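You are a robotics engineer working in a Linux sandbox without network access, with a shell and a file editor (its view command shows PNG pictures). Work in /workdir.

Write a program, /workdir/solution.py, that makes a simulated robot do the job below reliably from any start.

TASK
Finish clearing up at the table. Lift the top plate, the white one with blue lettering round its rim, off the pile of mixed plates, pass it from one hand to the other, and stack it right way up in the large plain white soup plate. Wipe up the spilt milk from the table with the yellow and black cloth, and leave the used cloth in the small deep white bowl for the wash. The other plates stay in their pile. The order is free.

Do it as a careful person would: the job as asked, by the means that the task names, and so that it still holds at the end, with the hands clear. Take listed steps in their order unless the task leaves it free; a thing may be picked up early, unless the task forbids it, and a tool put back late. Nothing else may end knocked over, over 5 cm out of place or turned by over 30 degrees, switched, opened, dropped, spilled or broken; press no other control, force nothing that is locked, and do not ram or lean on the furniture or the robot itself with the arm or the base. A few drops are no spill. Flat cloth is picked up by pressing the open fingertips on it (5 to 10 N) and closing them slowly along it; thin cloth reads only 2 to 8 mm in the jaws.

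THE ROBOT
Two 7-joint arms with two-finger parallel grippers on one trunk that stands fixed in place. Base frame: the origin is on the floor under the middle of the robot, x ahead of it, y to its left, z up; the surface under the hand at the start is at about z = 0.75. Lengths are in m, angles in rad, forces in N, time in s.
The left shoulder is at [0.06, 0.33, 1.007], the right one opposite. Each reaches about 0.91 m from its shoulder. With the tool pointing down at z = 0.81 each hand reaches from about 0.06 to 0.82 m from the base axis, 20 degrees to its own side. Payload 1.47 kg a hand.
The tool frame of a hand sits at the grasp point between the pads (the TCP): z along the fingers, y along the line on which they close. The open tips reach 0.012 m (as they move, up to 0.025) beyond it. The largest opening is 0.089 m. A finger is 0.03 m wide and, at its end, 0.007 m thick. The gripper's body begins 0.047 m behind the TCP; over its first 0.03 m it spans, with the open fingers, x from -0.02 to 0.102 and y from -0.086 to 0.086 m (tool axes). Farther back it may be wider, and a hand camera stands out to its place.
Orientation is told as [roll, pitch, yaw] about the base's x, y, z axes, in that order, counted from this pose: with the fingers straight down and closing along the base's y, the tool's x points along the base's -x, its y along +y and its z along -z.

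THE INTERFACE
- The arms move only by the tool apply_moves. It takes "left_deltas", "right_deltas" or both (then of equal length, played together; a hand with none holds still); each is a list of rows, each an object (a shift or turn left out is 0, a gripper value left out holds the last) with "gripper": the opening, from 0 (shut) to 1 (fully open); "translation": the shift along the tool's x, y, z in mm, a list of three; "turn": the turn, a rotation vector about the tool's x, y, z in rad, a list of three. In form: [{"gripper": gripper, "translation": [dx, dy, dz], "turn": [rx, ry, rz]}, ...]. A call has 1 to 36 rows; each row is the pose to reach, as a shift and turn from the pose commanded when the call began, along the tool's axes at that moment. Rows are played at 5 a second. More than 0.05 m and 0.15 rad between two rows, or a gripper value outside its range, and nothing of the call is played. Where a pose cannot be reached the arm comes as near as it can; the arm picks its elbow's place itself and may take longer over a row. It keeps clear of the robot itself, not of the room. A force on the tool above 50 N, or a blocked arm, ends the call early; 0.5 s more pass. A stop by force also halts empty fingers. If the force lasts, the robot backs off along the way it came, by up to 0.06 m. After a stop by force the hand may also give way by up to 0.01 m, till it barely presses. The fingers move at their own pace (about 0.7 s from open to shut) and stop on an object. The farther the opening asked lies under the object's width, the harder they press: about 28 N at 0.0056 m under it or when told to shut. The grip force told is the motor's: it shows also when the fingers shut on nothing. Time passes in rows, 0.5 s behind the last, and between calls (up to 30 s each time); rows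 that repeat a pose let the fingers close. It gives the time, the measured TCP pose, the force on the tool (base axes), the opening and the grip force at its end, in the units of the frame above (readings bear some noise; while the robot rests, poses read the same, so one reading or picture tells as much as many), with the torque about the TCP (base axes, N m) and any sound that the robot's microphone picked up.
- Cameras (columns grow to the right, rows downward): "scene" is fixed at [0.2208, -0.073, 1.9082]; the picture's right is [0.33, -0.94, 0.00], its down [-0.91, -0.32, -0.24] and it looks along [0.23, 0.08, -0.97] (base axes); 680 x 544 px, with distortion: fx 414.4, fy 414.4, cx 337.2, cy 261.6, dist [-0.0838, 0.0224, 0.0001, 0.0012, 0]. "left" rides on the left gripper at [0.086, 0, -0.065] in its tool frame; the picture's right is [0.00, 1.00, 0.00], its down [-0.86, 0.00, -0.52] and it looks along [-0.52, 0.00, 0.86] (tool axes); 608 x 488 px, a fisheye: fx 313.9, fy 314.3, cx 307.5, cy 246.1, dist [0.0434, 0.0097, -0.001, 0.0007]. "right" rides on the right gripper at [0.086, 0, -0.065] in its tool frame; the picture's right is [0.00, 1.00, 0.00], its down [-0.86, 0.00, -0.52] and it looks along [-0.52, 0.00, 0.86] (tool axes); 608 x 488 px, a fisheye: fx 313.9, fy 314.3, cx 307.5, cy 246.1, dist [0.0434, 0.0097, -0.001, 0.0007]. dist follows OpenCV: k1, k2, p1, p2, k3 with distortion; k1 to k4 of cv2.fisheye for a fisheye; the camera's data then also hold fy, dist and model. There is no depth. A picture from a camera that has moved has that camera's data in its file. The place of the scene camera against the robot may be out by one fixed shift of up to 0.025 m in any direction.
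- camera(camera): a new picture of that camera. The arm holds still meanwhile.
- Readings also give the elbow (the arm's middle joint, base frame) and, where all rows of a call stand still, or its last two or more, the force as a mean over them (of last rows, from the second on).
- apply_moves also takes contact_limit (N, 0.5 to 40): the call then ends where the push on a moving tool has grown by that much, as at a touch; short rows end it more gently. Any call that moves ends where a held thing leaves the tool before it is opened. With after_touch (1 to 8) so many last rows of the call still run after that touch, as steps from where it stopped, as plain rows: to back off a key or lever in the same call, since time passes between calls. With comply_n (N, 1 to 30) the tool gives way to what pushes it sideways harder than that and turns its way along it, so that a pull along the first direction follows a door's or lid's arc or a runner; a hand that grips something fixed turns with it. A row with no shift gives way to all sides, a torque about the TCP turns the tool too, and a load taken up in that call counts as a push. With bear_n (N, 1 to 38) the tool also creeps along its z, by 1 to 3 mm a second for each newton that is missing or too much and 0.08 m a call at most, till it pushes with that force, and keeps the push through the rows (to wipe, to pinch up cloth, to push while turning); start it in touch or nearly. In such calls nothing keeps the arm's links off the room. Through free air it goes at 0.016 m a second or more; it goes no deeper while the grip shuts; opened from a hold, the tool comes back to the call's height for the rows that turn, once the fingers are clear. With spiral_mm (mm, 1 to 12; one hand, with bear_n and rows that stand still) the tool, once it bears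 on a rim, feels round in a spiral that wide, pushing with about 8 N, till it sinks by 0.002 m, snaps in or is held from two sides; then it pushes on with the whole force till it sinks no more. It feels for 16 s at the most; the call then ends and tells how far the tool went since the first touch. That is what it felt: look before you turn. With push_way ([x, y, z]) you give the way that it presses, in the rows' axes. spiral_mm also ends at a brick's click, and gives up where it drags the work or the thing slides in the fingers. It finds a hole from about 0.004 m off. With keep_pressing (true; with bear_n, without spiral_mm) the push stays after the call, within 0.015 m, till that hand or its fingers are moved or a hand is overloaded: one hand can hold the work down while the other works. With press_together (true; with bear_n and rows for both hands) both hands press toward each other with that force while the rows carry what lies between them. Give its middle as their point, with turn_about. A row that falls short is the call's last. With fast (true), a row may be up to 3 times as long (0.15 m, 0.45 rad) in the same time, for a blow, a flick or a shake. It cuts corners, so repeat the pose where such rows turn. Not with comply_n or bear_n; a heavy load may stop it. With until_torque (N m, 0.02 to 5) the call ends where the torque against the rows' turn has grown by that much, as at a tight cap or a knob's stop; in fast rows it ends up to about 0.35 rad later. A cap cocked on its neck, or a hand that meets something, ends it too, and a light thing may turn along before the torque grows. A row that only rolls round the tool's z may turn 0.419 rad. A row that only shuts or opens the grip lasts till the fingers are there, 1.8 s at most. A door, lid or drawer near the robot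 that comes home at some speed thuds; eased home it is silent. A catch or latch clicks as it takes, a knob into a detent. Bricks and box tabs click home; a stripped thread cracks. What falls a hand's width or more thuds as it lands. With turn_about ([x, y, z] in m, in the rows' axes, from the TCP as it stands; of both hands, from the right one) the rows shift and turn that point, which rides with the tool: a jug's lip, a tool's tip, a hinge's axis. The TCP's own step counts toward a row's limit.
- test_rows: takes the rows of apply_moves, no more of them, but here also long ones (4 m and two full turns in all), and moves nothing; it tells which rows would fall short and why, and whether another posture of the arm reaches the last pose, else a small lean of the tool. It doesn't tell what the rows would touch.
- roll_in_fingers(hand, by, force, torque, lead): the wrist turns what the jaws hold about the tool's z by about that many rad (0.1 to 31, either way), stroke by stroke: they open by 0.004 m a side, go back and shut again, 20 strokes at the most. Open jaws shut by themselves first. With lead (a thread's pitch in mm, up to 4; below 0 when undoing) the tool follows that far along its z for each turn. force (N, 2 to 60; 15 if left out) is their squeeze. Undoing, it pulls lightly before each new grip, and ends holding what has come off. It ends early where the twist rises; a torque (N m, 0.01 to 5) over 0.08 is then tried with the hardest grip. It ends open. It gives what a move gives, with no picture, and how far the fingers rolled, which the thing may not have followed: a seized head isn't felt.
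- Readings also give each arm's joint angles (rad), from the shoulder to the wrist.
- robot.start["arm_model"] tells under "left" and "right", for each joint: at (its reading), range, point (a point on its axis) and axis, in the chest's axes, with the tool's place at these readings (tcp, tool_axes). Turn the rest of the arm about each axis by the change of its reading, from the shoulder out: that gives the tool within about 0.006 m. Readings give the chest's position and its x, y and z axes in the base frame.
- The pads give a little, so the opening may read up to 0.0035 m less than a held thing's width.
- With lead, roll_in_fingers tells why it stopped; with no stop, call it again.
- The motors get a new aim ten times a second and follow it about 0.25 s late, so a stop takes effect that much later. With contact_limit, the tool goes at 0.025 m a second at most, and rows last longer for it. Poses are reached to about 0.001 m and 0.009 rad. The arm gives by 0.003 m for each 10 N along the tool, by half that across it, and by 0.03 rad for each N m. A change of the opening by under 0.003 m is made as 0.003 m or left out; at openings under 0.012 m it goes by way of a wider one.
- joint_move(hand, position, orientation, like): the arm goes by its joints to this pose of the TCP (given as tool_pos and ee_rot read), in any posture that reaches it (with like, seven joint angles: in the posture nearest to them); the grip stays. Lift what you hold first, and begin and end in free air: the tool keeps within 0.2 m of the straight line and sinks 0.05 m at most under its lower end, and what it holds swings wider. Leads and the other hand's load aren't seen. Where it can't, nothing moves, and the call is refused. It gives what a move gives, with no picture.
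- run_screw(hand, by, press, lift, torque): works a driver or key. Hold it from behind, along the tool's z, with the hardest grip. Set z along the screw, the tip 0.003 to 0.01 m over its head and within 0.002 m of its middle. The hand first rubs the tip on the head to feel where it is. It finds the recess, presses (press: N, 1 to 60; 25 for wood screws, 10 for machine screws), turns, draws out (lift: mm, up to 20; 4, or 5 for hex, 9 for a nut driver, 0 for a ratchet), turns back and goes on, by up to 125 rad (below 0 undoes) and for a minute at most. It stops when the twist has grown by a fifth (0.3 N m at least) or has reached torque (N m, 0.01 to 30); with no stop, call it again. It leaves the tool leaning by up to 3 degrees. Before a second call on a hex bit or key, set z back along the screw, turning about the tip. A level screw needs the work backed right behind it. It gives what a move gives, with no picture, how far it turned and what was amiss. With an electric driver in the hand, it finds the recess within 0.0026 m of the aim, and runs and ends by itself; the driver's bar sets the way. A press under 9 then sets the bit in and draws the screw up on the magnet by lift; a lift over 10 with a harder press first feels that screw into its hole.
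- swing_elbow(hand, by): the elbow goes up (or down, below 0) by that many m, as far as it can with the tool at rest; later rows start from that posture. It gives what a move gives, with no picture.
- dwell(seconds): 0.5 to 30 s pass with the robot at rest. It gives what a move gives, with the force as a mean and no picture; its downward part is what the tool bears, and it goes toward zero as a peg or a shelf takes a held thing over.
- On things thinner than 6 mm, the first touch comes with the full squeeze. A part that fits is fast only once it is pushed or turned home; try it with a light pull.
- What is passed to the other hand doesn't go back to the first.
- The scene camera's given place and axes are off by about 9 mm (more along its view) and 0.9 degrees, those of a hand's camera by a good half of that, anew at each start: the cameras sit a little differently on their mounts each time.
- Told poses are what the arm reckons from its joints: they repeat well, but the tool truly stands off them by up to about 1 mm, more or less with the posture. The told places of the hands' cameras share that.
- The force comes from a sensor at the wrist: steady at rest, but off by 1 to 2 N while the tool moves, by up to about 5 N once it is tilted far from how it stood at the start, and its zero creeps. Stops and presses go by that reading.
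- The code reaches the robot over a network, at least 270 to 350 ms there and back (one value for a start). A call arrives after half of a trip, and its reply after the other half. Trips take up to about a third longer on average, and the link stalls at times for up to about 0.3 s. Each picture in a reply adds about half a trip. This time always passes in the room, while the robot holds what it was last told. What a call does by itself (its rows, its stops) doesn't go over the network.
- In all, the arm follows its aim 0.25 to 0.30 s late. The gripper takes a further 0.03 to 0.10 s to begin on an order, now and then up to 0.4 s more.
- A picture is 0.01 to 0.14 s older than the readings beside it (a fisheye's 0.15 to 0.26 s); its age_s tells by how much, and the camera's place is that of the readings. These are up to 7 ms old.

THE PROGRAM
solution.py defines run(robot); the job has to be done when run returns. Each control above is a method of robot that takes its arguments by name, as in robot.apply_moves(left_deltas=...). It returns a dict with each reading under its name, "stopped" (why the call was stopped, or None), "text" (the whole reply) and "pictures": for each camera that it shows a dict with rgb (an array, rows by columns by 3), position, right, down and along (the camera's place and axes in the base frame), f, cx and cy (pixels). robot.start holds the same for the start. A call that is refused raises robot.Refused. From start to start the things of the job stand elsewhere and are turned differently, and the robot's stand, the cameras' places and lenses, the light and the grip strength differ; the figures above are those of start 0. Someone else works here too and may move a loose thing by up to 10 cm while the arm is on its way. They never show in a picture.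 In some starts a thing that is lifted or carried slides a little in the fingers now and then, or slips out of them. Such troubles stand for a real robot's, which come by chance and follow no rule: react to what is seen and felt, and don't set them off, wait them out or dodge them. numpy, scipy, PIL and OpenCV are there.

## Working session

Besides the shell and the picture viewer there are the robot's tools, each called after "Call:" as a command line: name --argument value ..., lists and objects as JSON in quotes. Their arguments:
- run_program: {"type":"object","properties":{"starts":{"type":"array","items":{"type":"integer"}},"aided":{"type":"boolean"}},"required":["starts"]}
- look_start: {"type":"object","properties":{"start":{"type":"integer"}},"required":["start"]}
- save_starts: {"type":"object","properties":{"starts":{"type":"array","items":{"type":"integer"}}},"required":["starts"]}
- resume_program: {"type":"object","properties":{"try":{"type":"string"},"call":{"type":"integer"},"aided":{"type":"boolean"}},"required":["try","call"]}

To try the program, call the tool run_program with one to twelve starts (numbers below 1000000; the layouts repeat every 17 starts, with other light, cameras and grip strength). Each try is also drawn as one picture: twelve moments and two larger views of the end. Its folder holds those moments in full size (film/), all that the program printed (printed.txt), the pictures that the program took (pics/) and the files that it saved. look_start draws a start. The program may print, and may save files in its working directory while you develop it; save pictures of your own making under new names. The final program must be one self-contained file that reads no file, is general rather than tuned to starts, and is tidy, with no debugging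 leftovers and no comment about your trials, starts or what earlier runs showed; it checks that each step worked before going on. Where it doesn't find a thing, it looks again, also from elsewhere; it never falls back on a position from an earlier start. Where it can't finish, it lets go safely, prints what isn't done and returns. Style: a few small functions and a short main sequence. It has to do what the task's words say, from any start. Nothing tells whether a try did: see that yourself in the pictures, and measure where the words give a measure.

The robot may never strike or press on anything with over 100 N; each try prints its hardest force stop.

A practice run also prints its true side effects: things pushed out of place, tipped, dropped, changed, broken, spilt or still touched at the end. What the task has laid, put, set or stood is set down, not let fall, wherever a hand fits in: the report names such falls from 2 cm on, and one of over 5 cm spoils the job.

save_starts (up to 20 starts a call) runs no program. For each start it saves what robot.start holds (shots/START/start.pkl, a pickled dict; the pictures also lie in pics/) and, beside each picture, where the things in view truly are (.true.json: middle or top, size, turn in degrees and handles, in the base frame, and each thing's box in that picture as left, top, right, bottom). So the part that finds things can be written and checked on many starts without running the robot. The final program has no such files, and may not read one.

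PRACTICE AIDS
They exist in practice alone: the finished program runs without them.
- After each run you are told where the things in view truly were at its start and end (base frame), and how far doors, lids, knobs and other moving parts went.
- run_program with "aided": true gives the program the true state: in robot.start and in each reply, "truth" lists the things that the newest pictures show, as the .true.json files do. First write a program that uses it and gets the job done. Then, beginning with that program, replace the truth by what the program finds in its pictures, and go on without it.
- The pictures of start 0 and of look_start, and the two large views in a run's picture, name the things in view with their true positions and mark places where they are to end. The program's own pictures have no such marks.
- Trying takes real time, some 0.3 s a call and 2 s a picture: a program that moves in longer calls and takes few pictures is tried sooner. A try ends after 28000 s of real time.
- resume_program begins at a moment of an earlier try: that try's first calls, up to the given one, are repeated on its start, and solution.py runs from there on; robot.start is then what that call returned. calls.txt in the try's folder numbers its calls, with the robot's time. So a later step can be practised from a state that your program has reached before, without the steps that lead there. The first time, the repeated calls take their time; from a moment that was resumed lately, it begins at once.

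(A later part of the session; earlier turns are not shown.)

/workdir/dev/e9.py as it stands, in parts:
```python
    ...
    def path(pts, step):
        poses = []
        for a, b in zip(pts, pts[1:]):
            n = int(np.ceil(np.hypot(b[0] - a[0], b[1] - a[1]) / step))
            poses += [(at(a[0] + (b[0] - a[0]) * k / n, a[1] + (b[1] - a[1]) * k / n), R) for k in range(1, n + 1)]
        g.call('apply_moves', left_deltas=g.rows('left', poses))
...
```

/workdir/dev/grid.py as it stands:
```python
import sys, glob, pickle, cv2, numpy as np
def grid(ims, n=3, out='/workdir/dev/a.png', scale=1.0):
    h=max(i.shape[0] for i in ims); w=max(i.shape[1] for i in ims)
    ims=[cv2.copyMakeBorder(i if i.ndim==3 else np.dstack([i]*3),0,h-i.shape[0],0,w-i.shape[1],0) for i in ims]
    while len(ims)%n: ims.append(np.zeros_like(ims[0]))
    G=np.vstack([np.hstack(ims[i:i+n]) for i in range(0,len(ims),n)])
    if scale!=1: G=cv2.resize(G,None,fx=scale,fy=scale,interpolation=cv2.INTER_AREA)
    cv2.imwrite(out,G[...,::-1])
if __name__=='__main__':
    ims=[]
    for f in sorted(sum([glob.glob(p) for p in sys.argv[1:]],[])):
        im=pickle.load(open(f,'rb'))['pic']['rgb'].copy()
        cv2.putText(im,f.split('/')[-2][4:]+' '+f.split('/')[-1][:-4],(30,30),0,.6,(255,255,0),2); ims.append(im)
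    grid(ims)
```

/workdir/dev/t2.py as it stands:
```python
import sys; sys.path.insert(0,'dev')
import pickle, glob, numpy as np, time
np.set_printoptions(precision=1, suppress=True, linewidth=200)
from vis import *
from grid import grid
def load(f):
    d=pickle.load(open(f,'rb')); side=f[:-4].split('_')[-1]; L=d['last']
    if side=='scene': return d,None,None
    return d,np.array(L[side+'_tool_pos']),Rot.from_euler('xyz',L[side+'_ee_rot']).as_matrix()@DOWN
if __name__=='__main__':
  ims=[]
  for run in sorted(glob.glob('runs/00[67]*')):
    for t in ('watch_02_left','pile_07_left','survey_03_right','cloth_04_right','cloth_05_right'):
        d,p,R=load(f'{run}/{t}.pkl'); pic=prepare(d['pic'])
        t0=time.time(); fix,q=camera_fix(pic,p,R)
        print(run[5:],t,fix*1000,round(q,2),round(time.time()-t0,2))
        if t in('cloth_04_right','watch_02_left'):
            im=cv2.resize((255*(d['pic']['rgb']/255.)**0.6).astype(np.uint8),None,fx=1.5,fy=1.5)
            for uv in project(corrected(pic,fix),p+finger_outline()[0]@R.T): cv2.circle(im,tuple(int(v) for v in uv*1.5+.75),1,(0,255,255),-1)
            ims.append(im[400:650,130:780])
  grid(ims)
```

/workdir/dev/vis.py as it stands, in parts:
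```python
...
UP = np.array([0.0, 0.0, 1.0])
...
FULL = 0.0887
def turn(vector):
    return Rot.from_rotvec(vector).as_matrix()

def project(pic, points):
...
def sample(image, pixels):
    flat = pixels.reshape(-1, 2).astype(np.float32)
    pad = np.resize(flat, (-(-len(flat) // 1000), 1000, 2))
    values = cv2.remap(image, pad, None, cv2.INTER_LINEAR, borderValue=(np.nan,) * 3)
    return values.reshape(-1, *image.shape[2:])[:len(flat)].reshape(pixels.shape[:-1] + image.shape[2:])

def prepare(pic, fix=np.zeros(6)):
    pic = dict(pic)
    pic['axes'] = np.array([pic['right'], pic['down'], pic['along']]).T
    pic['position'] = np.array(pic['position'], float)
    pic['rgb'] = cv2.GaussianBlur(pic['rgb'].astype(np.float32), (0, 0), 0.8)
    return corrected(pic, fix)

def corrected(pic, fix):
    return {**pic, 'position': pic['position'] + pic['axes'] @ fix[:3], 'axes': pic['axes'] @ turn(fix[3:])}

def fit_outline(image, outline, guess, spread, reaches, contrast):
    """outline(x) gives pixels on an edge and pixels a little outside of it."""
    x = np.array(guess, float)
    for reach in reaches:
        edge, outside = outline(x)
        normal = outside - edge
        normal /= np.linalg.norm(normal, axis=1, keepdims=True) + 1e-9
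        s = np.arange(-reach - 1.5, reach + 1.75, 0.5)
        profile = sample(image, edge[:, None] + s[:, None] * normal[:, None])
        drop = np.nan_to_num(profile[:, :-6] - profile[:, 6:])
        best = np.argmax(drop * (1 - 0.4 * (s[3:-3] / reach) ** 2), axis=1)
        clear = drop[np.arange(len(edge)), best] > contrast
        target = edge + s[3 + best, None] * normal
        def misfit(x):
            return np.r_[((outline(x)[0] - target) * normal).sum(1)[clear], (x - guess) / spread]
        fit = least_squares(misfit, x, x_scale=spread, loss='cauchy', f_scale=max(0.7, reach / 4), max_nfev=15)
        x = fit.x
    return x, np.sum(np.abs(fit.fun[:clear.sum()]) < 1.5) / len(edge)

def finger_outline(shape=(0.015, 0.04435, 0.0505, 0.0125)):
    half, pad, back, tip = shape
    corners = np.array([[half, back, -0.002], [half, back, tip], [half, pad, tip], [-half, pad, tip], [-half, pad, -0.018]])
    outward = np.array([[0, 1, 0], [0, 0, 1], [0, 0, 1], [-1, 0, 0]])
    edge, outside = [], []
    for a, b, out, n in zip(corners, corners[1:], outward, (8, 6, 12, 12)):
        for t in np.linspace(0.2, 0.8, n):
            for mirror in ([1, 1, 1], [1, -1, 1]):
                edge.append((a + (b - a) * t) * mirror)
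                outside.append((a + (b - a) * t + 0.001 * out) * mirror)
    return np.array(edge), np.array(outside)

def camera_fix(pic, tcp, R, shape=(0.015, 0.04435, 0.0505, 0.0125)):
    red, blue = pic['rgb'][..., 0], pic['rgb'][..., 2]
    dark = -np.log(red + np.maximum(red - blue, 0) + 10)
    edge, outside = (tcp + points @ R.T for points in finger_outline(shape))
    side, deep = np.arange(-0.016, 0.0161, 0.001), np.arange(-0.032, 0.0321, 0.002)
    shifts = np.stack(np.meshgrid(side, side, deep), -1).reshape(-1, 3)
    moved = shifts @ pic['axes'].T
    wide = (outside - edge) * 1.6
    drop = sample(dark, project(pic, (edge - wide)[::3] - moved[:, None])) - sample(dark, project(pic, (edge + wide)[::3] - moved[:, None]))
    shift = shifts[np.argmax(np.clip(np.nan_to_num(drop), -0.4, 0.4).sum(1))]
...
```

View /workdir/dev/a.png

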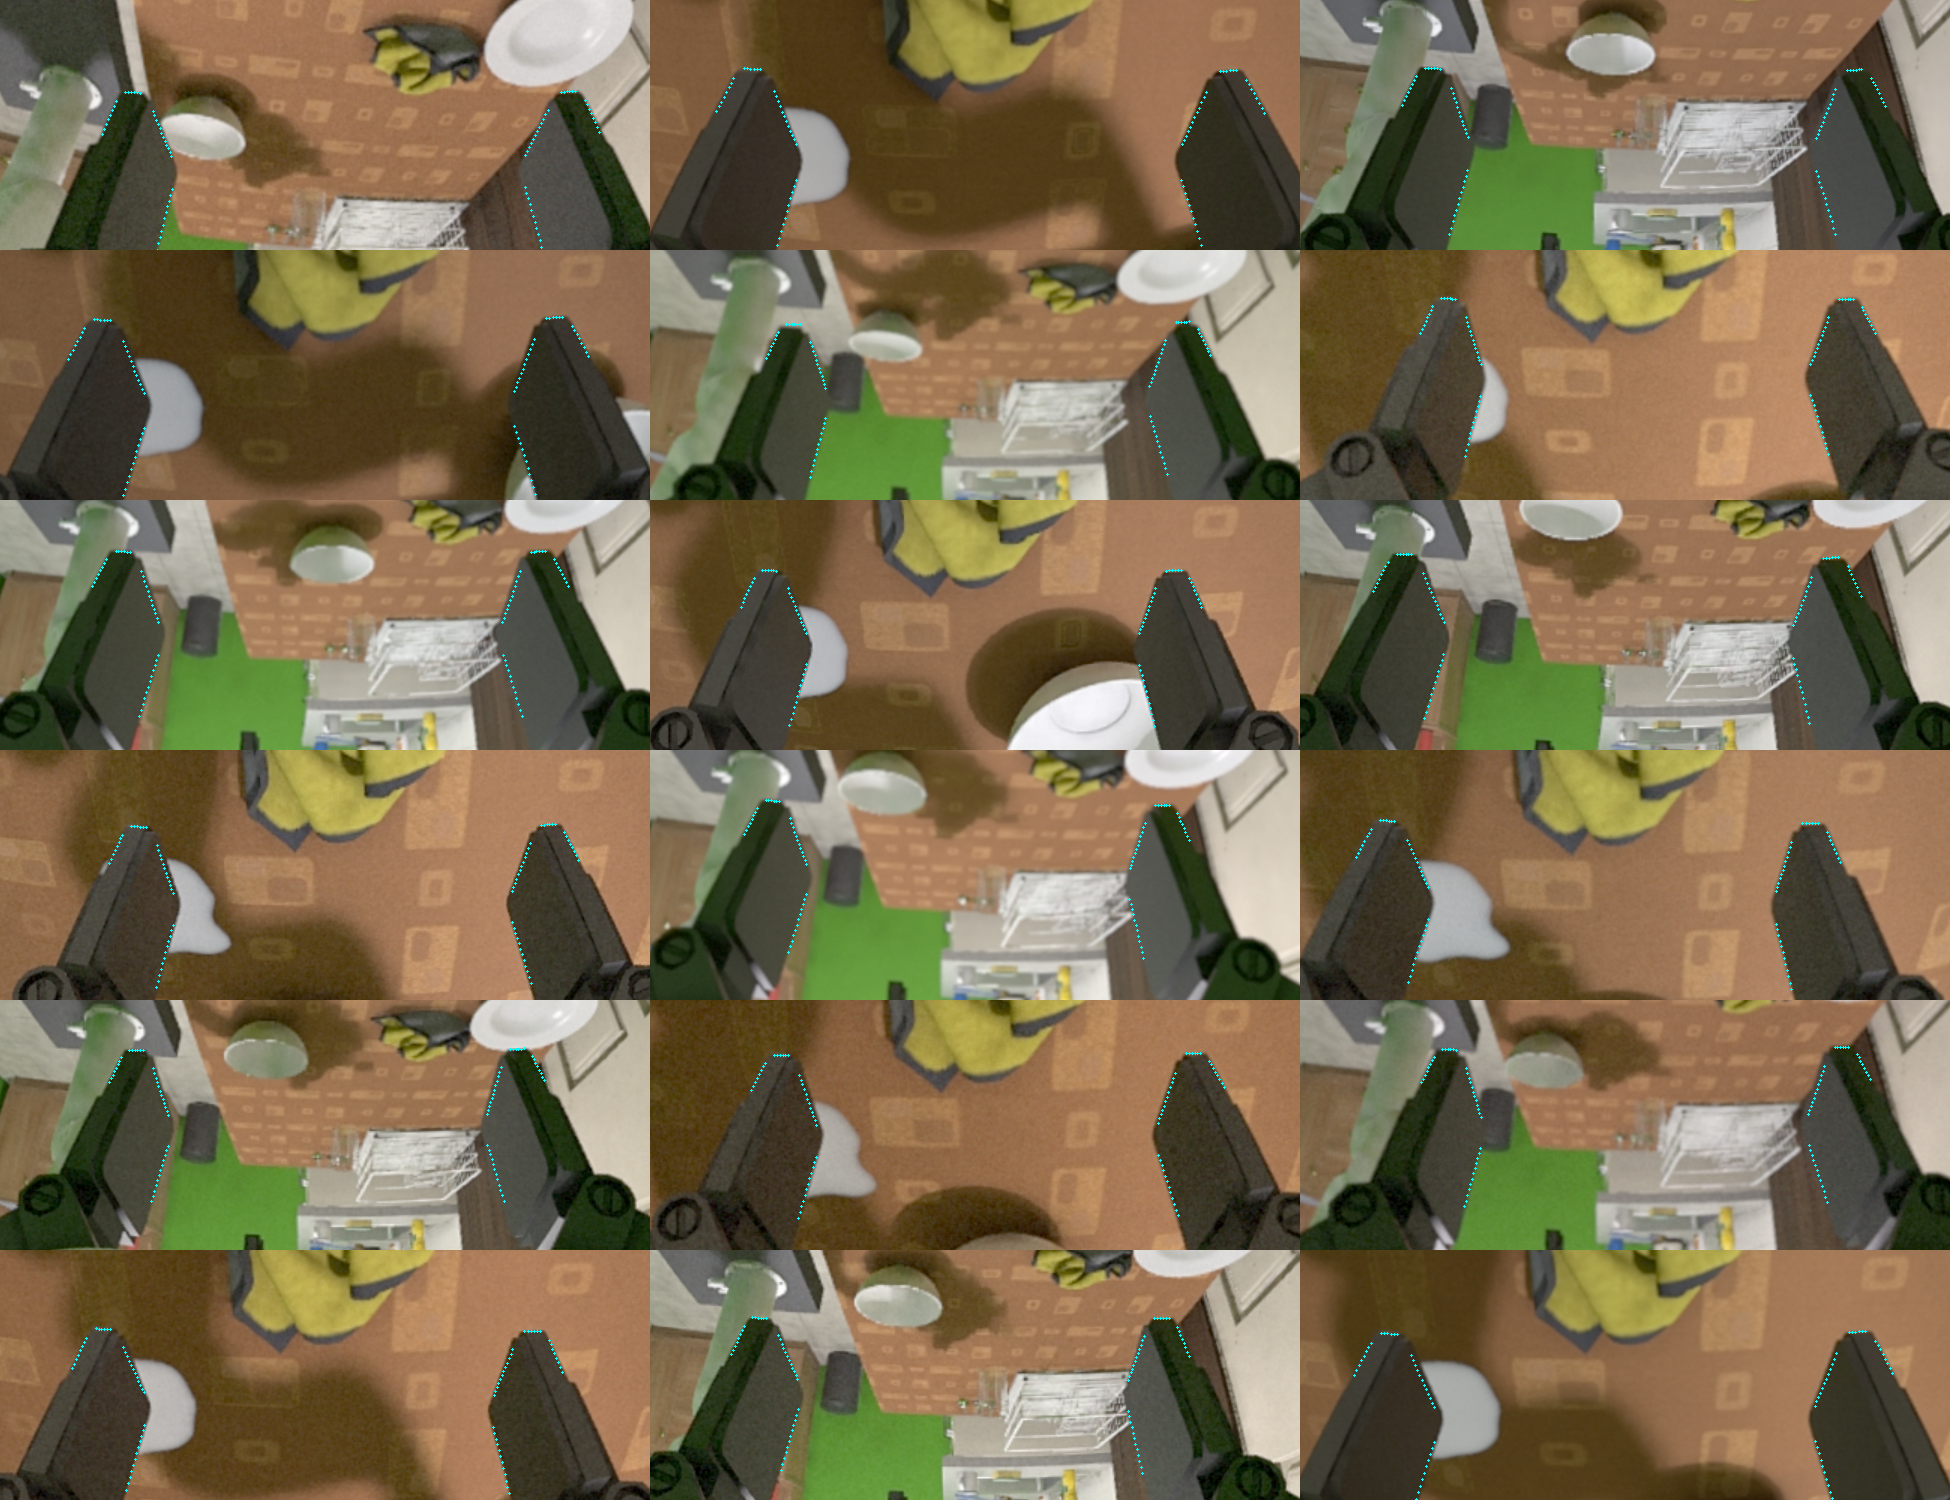

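```bash
cd /workdir; python3 - <<'EOF'
s=open('dev/vis.py').read()
a=s.index('def fit_outline'); 
s=s[:a]+'''def fit_outline(image, outline, guess, spread, reaches, contrast):
    """outline(x) gives pixels on an edge and pixels a little outside of it."""
    x = np.array(guess, float)
    for reach in reaches:
        edge, outside = outline(x)
        normal = outside - edge
        normal /= np.linalg.norm(normal, axis=1, keepdims=True) + 1e-9
        s = np.arange(-reach - 1.5, reach + 1.6, 0.25)
        profile = sample(image, edge[:, None] + s[:, None] * normal[:, None])
        drop = np.nan_to_num(profile[:, :-12] - profile[:, 12:])
        best = np.argmax(drop * (1 - 0.4 * (s[6:-6] / reach) ** 2), axis=1)
        clear = drop[np.arange(len(edge)), best] > contrast
        slope = np.array([((outline(x + 1e-4 * e)[0] - edge) * normal).sum(1) for e in np.eye(len(x))]).T * 1e4
        step, miss = np.zeros(len(x)), s[6 + best]
        for scale in (reach, reach / 2, reach / 4, reach / 4):
            weighted = slope.T * clear / (1 + (miss / max(scale, 0.7)) ** 2)
            step = np.linalg.solve(weighted @ slope + np.diag(spread ** -2), weighted @ s[6 + best] + (guess - x) / spread ** 2)
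            miss = s[6 + best] - slope @ step
        x += step
    fit_outline.miss = np.where(clear, miss, np.nan)
    return x, np.mean(clear & (np.abs(miss) < 1.5))

SHAPE = np.array([0.015, -0.015, 0.0505, 0.0125, 0.0125])
def finger_outline(shape=SHAPE):
    near, far, back, tip, padtip = shape
    pad = FULL / 2
    lines = (([near, back, 0], [near, back, tip], [0, 1, 0], 8),
             ([near, back, tip], [near, pad, tip], [0, 0, 1], 6),
             ([near, pad, padtip], [far, pad, padtip], [0, 0, 1], 12),
             ([far, pad, tip], [far, pad, -0.018], [-1, 0, 0], 12))
    edge, outside = [], []
    for a, b, out, n in lines:
        for point in np.linspace(a, b, n + 4)[2:-2]:
            for mirror in ([1, 1, 1], [1, -1, 1]):
                edge.append(point * mirror)
                outside.append((point + 0.001 * np.array(out)) * mirror)
    return np.array(edge), np.array(outside)

def camera_fix(pic, tcp, R, shape=SHAPE, shift=None):
    red, blue = pic['rgb'][..., 0], pic['rgb'][..., 2]
    dark = -np.log(red + np.maximum(red - blue, 0) + 10)
    edge, outside = (tcp + points @ R.T for points in finger_outline(shape))
    if shift is None:
        side, deep = np.arange(-0.016, 0.0161, 0.001), np.arange(-0.032, 0.0321, 0.002)
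        shifts = np.stack(np.meshgrid(side, side, deep), -1).reshape(-1, 3)
        moved = shifts @ pic['axes'].T
        wide = (outside - edge) * 1.6
        drop = sample(dark, project(pic, (edge - wide)[::3] - moved[:, None])) - sample(dark, project(pic, (edge + wide)[::3] - moved[:, None]))
        shift = shifts[np.argmax(np.clip(np.nan_to_num(drop), -0.4, 0.4).sum(1))]
    outline = lambda fix: (project(corrected(pic, fix), edge), project(corrected(pic, fix), outside))
    return fit_outline(dark, outline, np.r_[shift, 0, 0, 0], np.r_[0.01, 0.01, 0.01, 0.001, 0.001, 0.003], (6, 3, 2), 0.15)

def ring(radius, tilt=(0, 0), n=36):
    a = np.arange(n) * 2 * np.pi / n
    return radius * np.c_[np.cos(a), np.sin(a), np.zeros(n)] @ turn([tilt[0], tilt[1], 0]).T

def paleness(rgb):
    return rgb[..., 2] / (rgb[..., :2].max(-1) + 15)

def rim_scores(pic, centres, radius, tilt=(0, 0)):
    inner = sample(pic['rgb'], project(pic, centres[:, None] + ring(radius - 0.008, tilt, 24)))
    outer = sample(pic['rgb'], project(pic, centres[:, None] + ring(radius + 0.007, tilt, 24)))
    step = np.log((inner[..., 2] + 10) / (outer[..., 2] + 10))
    return np.nan_to_num(np.clip(step / 0.4, -0.3, 1) * (paleness(inner) > 0.55)).mean(1)

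def box(centre, reach, step):
    axes = [c + np.arange(-int(r / s), int(r / s) + 1) * s for c, r, s in zip(centre, reach, step)]
    return np.stack(np.meshgrid(*axes, indexing='ij'), -1)

def fit_rim(pic, centre, radius, tilt=(0, 0), spread=(0.02, 0.02, 0.02, 0.001, 0.001)):
    outline = lambda x: tuple(project(pic, x[:3] + ring(r, x[3:], 120)) for r in (radius, radius + 0.001))
    px = 0.008 * pic['f'] / np.linalg.norm(centre - pic['position'])
    return fit_outline(np.log(pic['rgb'][..., 2] + 10), outline, np.r_[centre, tilt], np.array(spread), (max(px, 3), max(px / 2, 3), 3, 2), 0.08)
'''
open('dev/vis.py','w').write(s)
EOF
cat > dev/t3.py <<'EOF'
import sys; sys.path.insert(0,'dev')
from t2 import *
data=[]
for run in sorted(glob.glob('runs/00[67]*')):
    for t in ('pile_07_left','cloth_04_right','cloth_05_right'):
        d,p,R=load(f'{run}/{t}.pkl'); pic=prepare(d['pic']); fix,q=camera_fix(pic,p,R); data.append((pic,p,R,fix))
def ev(shape):
    M=[];F=[]
    for pic,p,R,fix in data:
        f,q=camera_fix(pic,p,R,shape,fix[:3]); M.append(fit_outline.miss); F.append(f)
    return np.array(M),np.array(F)
shape=SHAPE.copy()
for it in range(4):
    M,F=ev(shape); m=np.nanmedian(M,0)
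    print(shape*1000, np.nanmedian(np.abs(M))); print(m[::2]); print(m[1::2]); print(F.mean(0)*1000)
    J=[]
    for k in (1,2,4):
        s=shape.copy(); s[k]+=3e-4; J.append((np.nanmedian(ev(s)[0],0)-m)/3e-4)
    J=np.array(J).T
    shape[[1,2,4]]-=np.linalg.solve(J.T@J+np.eye(3)*1e6,J.T@m)
EOF
python3 dev/t3.py
```

```text
[ 15.  -15.   50.5  12.5  12.5] 0.4325270969422264
[ 0.1  0.1  0.   0.   0.   0.   0.   0.  -0.6 -0.6 -0.5 -0.6 -0.6 -0.6  1.3  1.   1.   1.   0.9  1.1  1.   1.   1.   1.   0.7  0.8  0.1  0.2  0.2  0.3  0.3  0.2  0.2  0.2  0.2  0.3  0.2  0.3]
[ 0.1  0.2  0.1  0.1  0.1  0.2  0.   0.2 -0.4 -0.3 -0.4 -0.3 -0.5 -0.5  1.5  1.4  1.5  1.4  1.5  1.4  1.2  1.4  1.3  1.3  1.3  1.2  0.4  0.5  0.4  0.4  0.4  0.3  0.3  0.3  0.3  0.4  0.4  0.4]
[ 0.5 -1.2  4.3 -0.1  0.1  1.1]
[ 15.  -14.9  50.7  12.5  13.4] 0.2485783263451817
[ 0.   0.   0.1 -0.  -0.1 -0.1 -0.  -0.  -0.2 -0.2 -0.3 -0.3 -0.3 -0.3  0.3  0.3  0.2  0.1  0.3  0.1  0.3  0.3  0.3  0.3  0.1  0.   0.  -0.  -0.   0.2  0.1  0.  -0.   0.   0.1  0.   0.2  0.1]
[ 0.2  0.2  0.1  0.1  0.1  0.2  0.   0.1 -0.2 -0.2 -0.3 -0.2 -0.2 -0.3  0.6  0.5  0.7  0.6  0.5  0.5  0.4  0.5  0.4  0.5  0.5  0.5  0.2  0.2  0.3  0.2  0.2  0.2  0.2  0.2  0.2  0.3  0.2  0.2]
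[ 0.4 -1.4  4.2 -0.1  0.   0.1]
[ 15.  -15.   50.8  12.5  13.7] 0.20674546338718577
[-0.1 -0.1  0.  -0.  -0.  -0.1 -0.2 -0.1  0.  -0.1  0.   0.  -0.1 -0.1  0.  -0.1 -0.1 -0.1 -0.1 -0.1  0.  -0.1 -0.1 -0.1 -0.1 -0.1 -0.  -0.1 -0.1 -0.1 -0.  -0.1 -0.1 -0.1 -0.  -0.1 -0.1 -0. ]
[ 0.2  0.2  0.2  0.   0.   0.   0.   0.1 -0.1 -0.1 -0.2 -0.  -0.  -0.   0.3  0.2  0.3  0.3  0.2  0.2  0.1  0.1  0.1  0.1  0.1  0.1 -0.1  0.1  0.2 -0.   0.1 -0.  -0.1  0.1  0.1  0.1  0.1  0.2]
[ 0.4 -1.6  4.1 -0.   0.  -0.2]
[ 15.  -15.   50.8  12.5  13.8] 0.19819676240583078
[-0.1 -0.1 -0.  -0.  -0.1 -0.1 -0.1 -0.1  0.1  0.   0.   0.  -0.  -0.1 -0.1 -0.1 -0.2 -0.1 -0.2 -0.1 -0.2 -0.1 -0.2 -0.1 -0.2 -0.1 -0.1 -0.1 -0.1 -0.1  0.  -0.1 -0.1 -0.2 -0.1 -0.  -0.1  0. ]
[ 0.1  0.2  0.2 -0.   0.   0.1  0.   0.  -0.  -0.  -0.  -0.  -0.   0.   0.3  0.1  0.2  0.2  0.1  0.1  0.   0.1  0.1  0.1  0.1  0.  -0.   0.1  0.1  0.   0.1 -0.1  0.   0.1  0.1  0.2  0.2  0.1]
[ 0.4 -1.6  4.1  0.   0.  -0.2]
```

```bash
cd /workdir; sed -i 's/^SHAPE = .*/SHAPE = np.array([0.015, -0.015, 0.0508, 0.0125, 0.0138])/' dev/vis.py; cat > dev/t4.py <<'EOF'
import sys; sys.path.insert(0,'dev')
from t2 import *
def tr(d,name): return next((t for t in d['truth'] if t['name']==name),None)
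def fixes(run,shape=SHAPE):
    out={'scene':np.zeros(6)}
    for side,t in (('left','pile_07_left'),('right','cloth_05_right')):
        d,p,R=load(f'{run}/{t}.pkl'); out[side]=camera_fix(prepare(d['pic']),p,R,shape)[0]
    return out
if __name__=='__main__':
  RAD=float(sys.argv[1]); E={}; ims=[]
  rng=np.random.default_rng(0)
  for run in sorted(glob.glob('runs/00[67]*')):
    fx=fixes(run)
    for t in ('pile_07_left','pile_08_left','pile_09_left','pass_11_right','pass_13_right','pass_15_left','soup_17_left','done_22_left'):
        if run.endswith('start5') and t[:4]!='pile': continue
        d,p,R=load(f'{run}/{t}.pkl'); pic=prepare(d['pic'],fx[t.split('_')[-1]])
        a=tr(d,'lettered plate'); c=np.array(a['centre'])+UP*0.0178
        g=box(c+rng.uniform(-.004,.004,3),(.04,.04,.03),(.006,.006,.01)).reshape(-1,3)
        s=rim_scores(pic,g,RAD); c0=g[np.argmax(s)]
        sp=0.001 if t[:4]=='pile' else 0.1
        x,q=fit_rim(pic,c0,RAD,(0,0),(.02,.02,.02,sp,sp))
        e=x[:3]-c; h=R[:,2]*[1,1,0]; h/=np.linalg.norm(h)
        E.setdefault(t,[]).append(np.r_[e@h*1000,e@np.cross(UP,h)*1000,e[2]*1000,np.degrees(np.hypot(*x[3:])),a['tilt'],s.max()*100,q*100])
        if run[-2:] in('t2','t7'):
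            im=d['pic']['rgb'].copy()
            for uv in project(pic,x[:3]+ring(RAD,x[3:],60)): cv2.circle(im,tuple(int(round(v)) for v in uv),1,(255,0,0),-1)
            ims.append(im)
  for t,e in E.items():
    print(t,'mean',np.mean(e,0),'std',np.std(e,0)); 
    if len(sys.argv)>2: print(np.array(e).T)
  grid(ims,4,scale=.8)
EOF
python3 dev/t4.py 0.1005 v
```

```text
pile_07_left mean [  2.6  -1.3  -3.4   0.    0.  100.   99.8] std [0.7 1.7 1.3 0.  0.  0.  0.3]
[[  2.8   3.9   2.1   2.6   1.8   2.8   3.4   1.8   1.8]
 [ -0.9  -0.8  -0.7   0.6  -2.9  -0.2  -3.8   0.9  -4.1]
 [ -2.8  -1.9  -2.9  -3.7  -6.1  -2.1  -2.6  -3.6  -5.3]
 [  0.    0.    0.    0.    0.    0.    0.    0.    0. ]
 [  0.    0.    0.    0.    0.    0.    0.    0.    0. ]
 [100.  100.  100.  100.  100.  100.  100.  100.  100. ]
 [100.  100.   99.2  99.2 100.  100.  100.  100.  100. ]]
pile_08_left mean [ 3.8 -1.6 -2.5  0.   0.  99.2 98.6] std [0.3 1.3 1.3 0.  0.  1.4 1.5]
[[  3.9   4.5   3.7   4.1   3.9   3.6   3.9   3.5   3.5]
 [ -0.4  -1.3  -1.8  -0.1  -1.8  -1.1  -4.2  -0.5  -3.6]
 [ -2.2  -1.4  -1.4  -2.1  -5.2  -1.6  -1.3  -2.8  -4.2]
 [  0.    0.    0.    0.    0.    0.    0.    0.    0. ]
 [  0.    0.    0.    0.    0.    0.    0.    0.    0. ]
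 [ 95.4 100.   99.4 100.  100.   99.9  99.4  98.7 100. ]
 [ 98.3  95.   99.2  97.5  99.2  99.2 100.  100.   99.2]]
pile_09_left mean [ 2.9 -1.2 -1.5  0.   0.  86.7 87.8] std [1.2 0.9 1.2 0.  0.  5.7 2.7]
[[ 1.3  1.2  5.2  4.1  3.   2.7  2.3  3.2  3. ]
 [-0.5 -1.5 -0.5 -0.6 -1.5 -1.2 -2.6  0.1 -2.6]
 [-0.8 -0.2 -1.  -1.4 -4.1 -1.1 -0.4 -1.5 -2.9]
 [ 0.   0.   0.   0.   0.   0.   0.   0.   0. ]
 [ 0.   0.   0.   0.   0.   0.   0.   0.   0. ]
 [86.2 86.6 81.1 74.9 84.9 93.5 89.9 88.2 94.7]
 [91.7 82.5 85.8 87.5 88.3 85.8 88.3 88.3 91.7]]
pass_11_right mean [ 3.6  1.6 -2.5  1.5  1.  90.4 95.2] std [1.  1.2 1.1 0.7 0.  4.8 0.7]
[[ 5.2  3.1  4.2  4.4  2.5  4.1  3.2  1.8]
 [ 2.6  0.6  2.1  0.2  1.6  3.6  2.   0. ]
 [-4.  -1.3 -2.6 -2.  -4.3 -0.8 -2.6 -2.2]
 [ 1.7  1.5  2.2  1.5  0.7  2.5  1.4  0.4]
 [ 1.   1.   1.   1.   1.   1.   1.   1. ]
 [84.8 95.8 82.9 93.2 94.8 86.9 95.4 89.5]
 [94.2 95.8 96.7 95.  95.  95.  95.  95. ]]
pass_13_right mean [ 5.   1.3 -0.9  1.2  1.  87.  87.4] std [1.8 1.4 2.3 0.6 0.  5.  6.5]
[[ 6.1  4.4  7.   6.6  4.3  0.7  5.3  5.1]
 [ 2.7  0.3  2.   1.5  2.1 -2.   2.5  1.4]
 [-1.6  0.1 -2.4 -0.9 -3.7  4.5 -1.9 -1.5]
 [ 1.2  0.7  2.4  1.6  0.6  1.6  1.   0.5]
 [ 1.   1.   1.   1.   1.   1.   1.   1. ]
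 [87.8 95.6 79.4 87.4 86.6 80.2 88.4 90.9]
 [83.3 91.7 89.2 92.5 90.8 71.7 91.7 88.3]]
pass_15_left mean [ 2.  -2.1 -3.7  1.2  1.1 83.5 93.8] std [1.3 1.7 1.7 0.6 0.3 4.  4.1]
[[ 3.4  4.1 -0.4  1.8  1.6  1.5  2.5  1.1]
 [-2.  -2.1 -1.3 -0.4 -3.7 -1.  -0.5 -5.6]
 [-4.4 -3.5 -1.1 -2.8 -5.6 -1.4 -5.  -5.6]
 [ 1.1  1.2  0.2  0.4  1.5  1.2  1.6  2. ]
 [ 1.   1.   1.   1.   1.   2.   1.   1. ]
 [83.5 84.8 84.  92.2 83.6 79.2 82.7 77.7]
 [97.5 98.3 90.8 96.7 91.7 85.  95.8 94.2]]
soup_17_left mean [ 2.4 -2.1 -2.8  0.9  1.  86.3 96. ] std [1.  2.2 1.6 0.2 0.  2.3 1. ]
[[ 2.2  4.7  2.6  2.5  1.1  2.9  1.7  1.5]
 [-1.1 -1.5 -2.3 -0.1 -4.7 -1.4  0.6 -6.4]
 [-2.2 -1.3 -1.5 -3.  -5.1 -1.2 -2.3 -5.7]
 [ 0.6  0.6  1.   0.9  1.   1.3  0.9  1.2]
 [ 1.   1.   1.   1.   1.   1.   1.   1. ]
 [86.8 86.3 83.  90.7 83.2 87.2 85.1 87.7]
 [95.8 95.  95.8 98.3 95.8 96.7 95.8 95. ]]
done_22_left mean [-46.6  14.2  40.8   0.6   0.  100.  100. ] std [1.6 2.4 1.6 0.2 0.  0.  0. ]
[[-44.1 -45.  -49.3 -46.9 -46.6 -45.5 -48.  -47.1]
 [ 13.2  13.   16.2  17.5  10.7  15.6  16.3  10.9]
 [ 39.6  41.1  41.8  41.   38.1  43.5  41.5  39.8]
 [  0.6   0.6   0.4   0.2   0.8   0.8   0.4   0.8]
 [  0.    0.    0.    0.    0.    0.    0.    0. ]
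 [100.  100.  100.  100.  100.  100.  100.  100. ]
 [100.  100.  100.  100.  100.  100.  100.  100. ]]
```

View /workdir/dev/a.png

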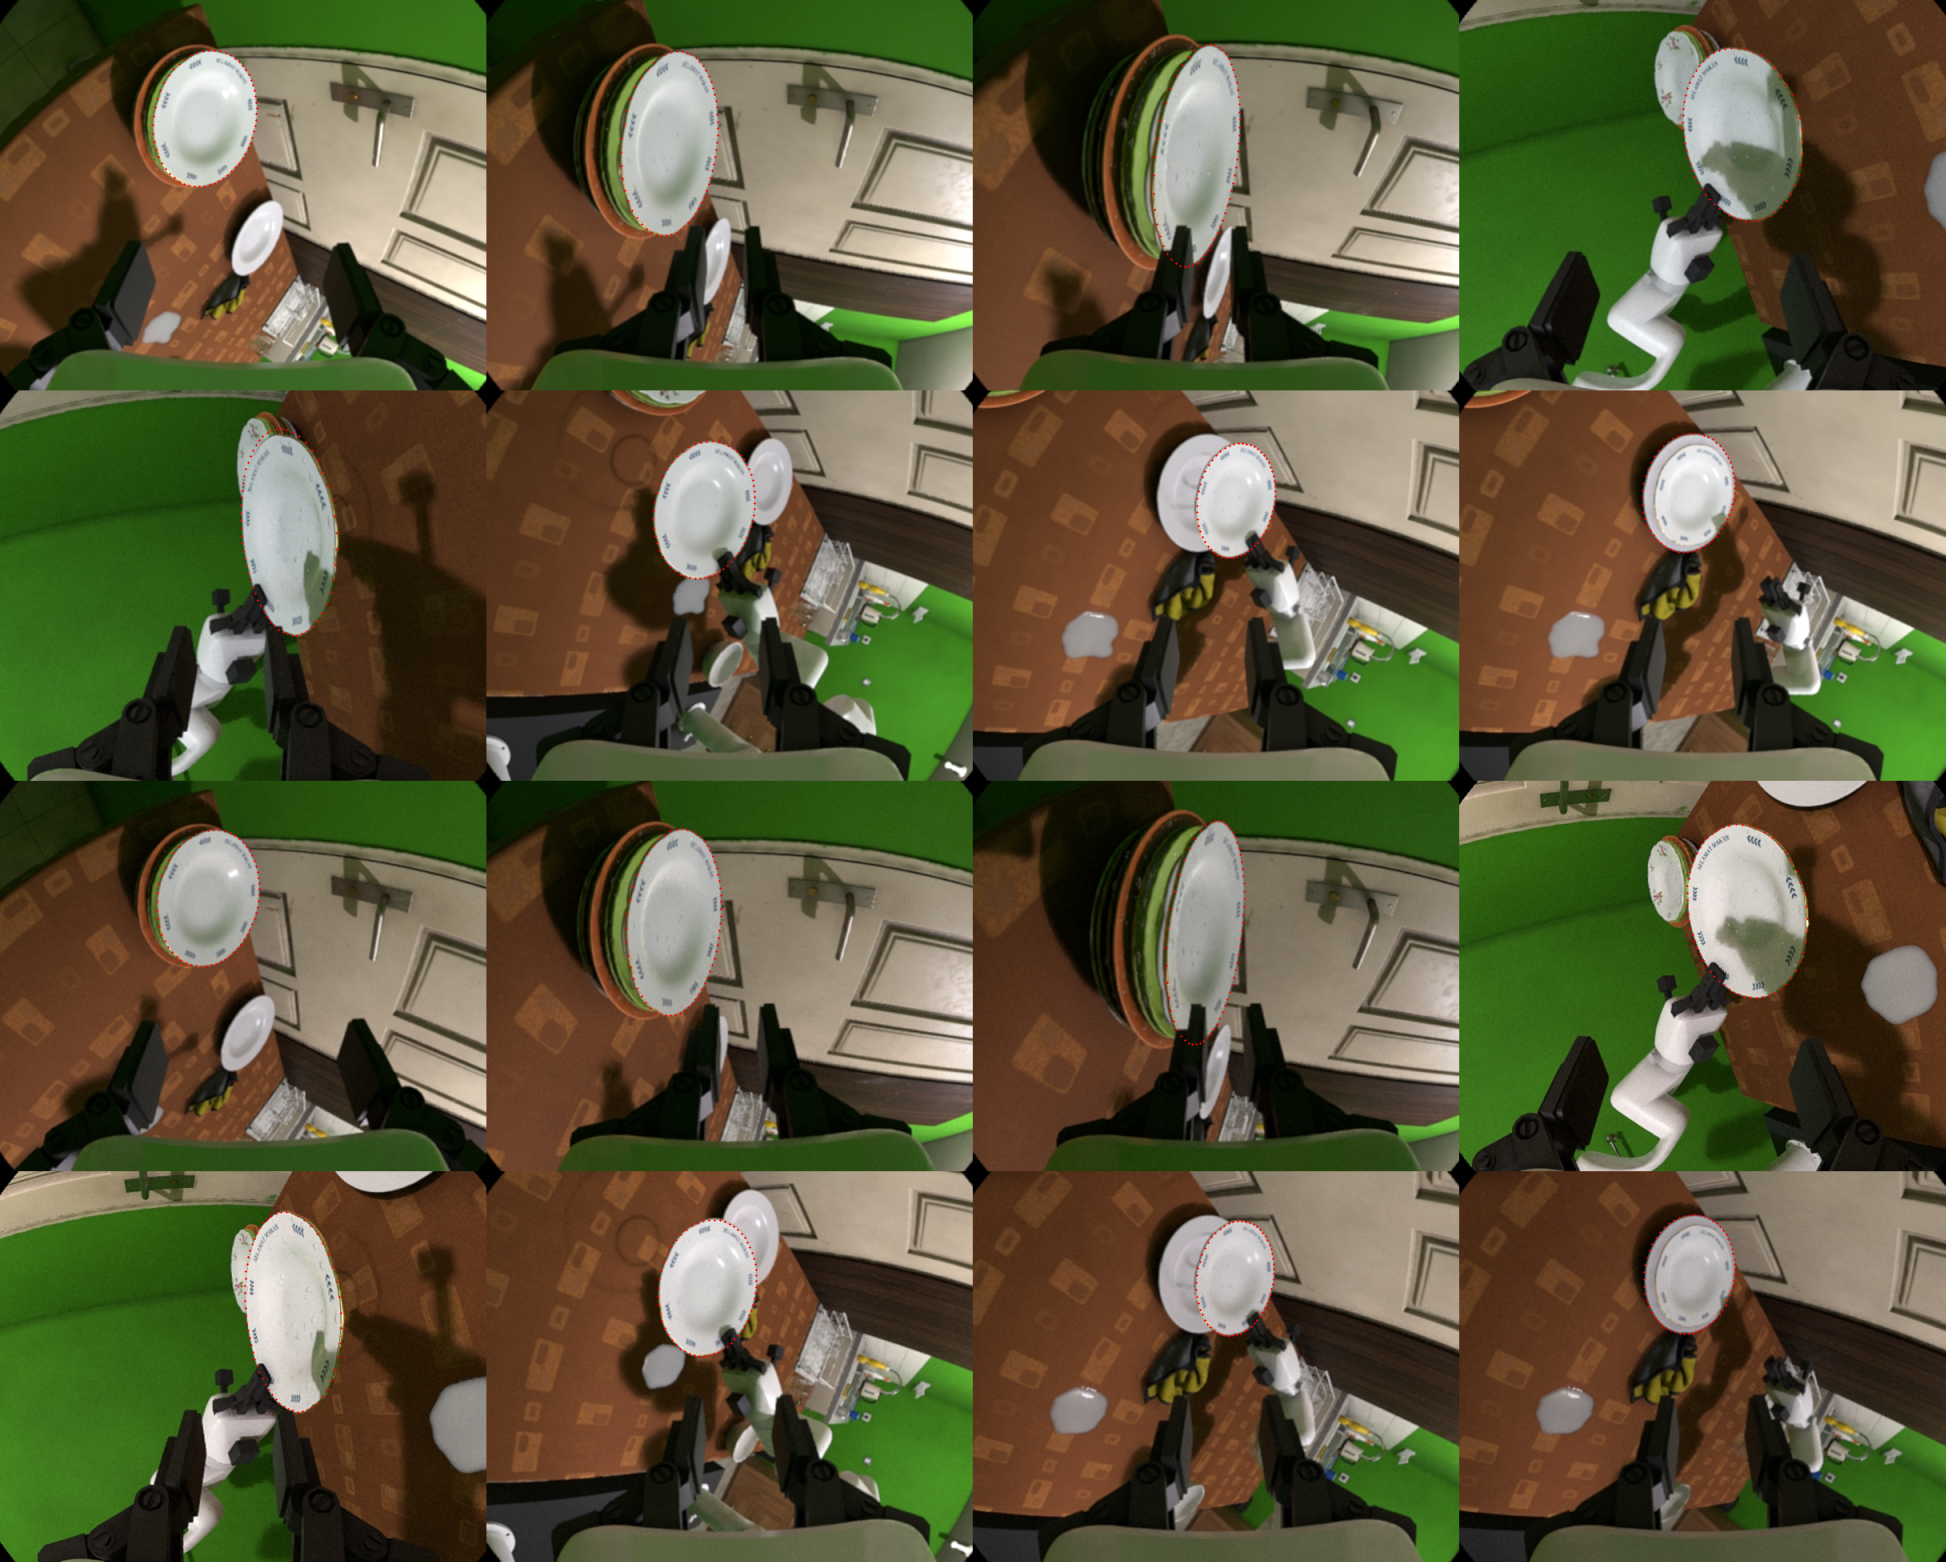

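```bash
cd /workdir; cat > dev/t5.py <<'EOF'
import sys; sys.path.insert(0,'dev')
from t4 import *
A=[];B=[];RAD=0.1005
for run in sorted(glob.glob('runs/00[67]*')):
    fx=fixes(run)
    for t in ('pile_07_left','pile_08_left','pile_09_left','pass_11_right','pass_15_left','soup_17_left'):
        if run.endswith('start5') and t[:4]!='pile': continue
        d,p,R=load(f'{run}/{t}.pkl'); pic=prepare(d['pic'],fx[t.split('_')[-1]])
        a=tr(d,'lettered plate'); c=np.array(a['centre'])+UP*0.0178
        sp=0.001 if t[:4]=='pile' else 0.1
        x,q=fit_rim(pic,c+[.002,0,-.002],RAD,(0,0),(.02,.02,.02,sp,sp))
        A.append(np.c_[(c-pic['position'])/100.5,R[:,0],R[:,2],UP,R[:,1]]); B.append(x[:3]-c)
A=np.vstack(A);B=np.hstack(B)
for cols in ([0,1,2],[0,1,2,3],[0,1,2,3,4]):
    s=np.linalg.lstsq(A[:,cols],B,rcond=None)[0]; print(s[0],s[1:]*1000,(B-A[:,cols]@s).reshape(-1,3).std(0)*1000)
EOF
python3 dev/t5.py
```

```text
0.4302575423403347 [-1.3  2.6] [1.3 1.3 1.4]
0.06841404414192236 [-1.6  3.3 -0.8] [1.3 1.3 1.4]
0.19844366573951377 [-1.5  3.2 -0.4 -0.5] [1.3 1.3 1.4]
```

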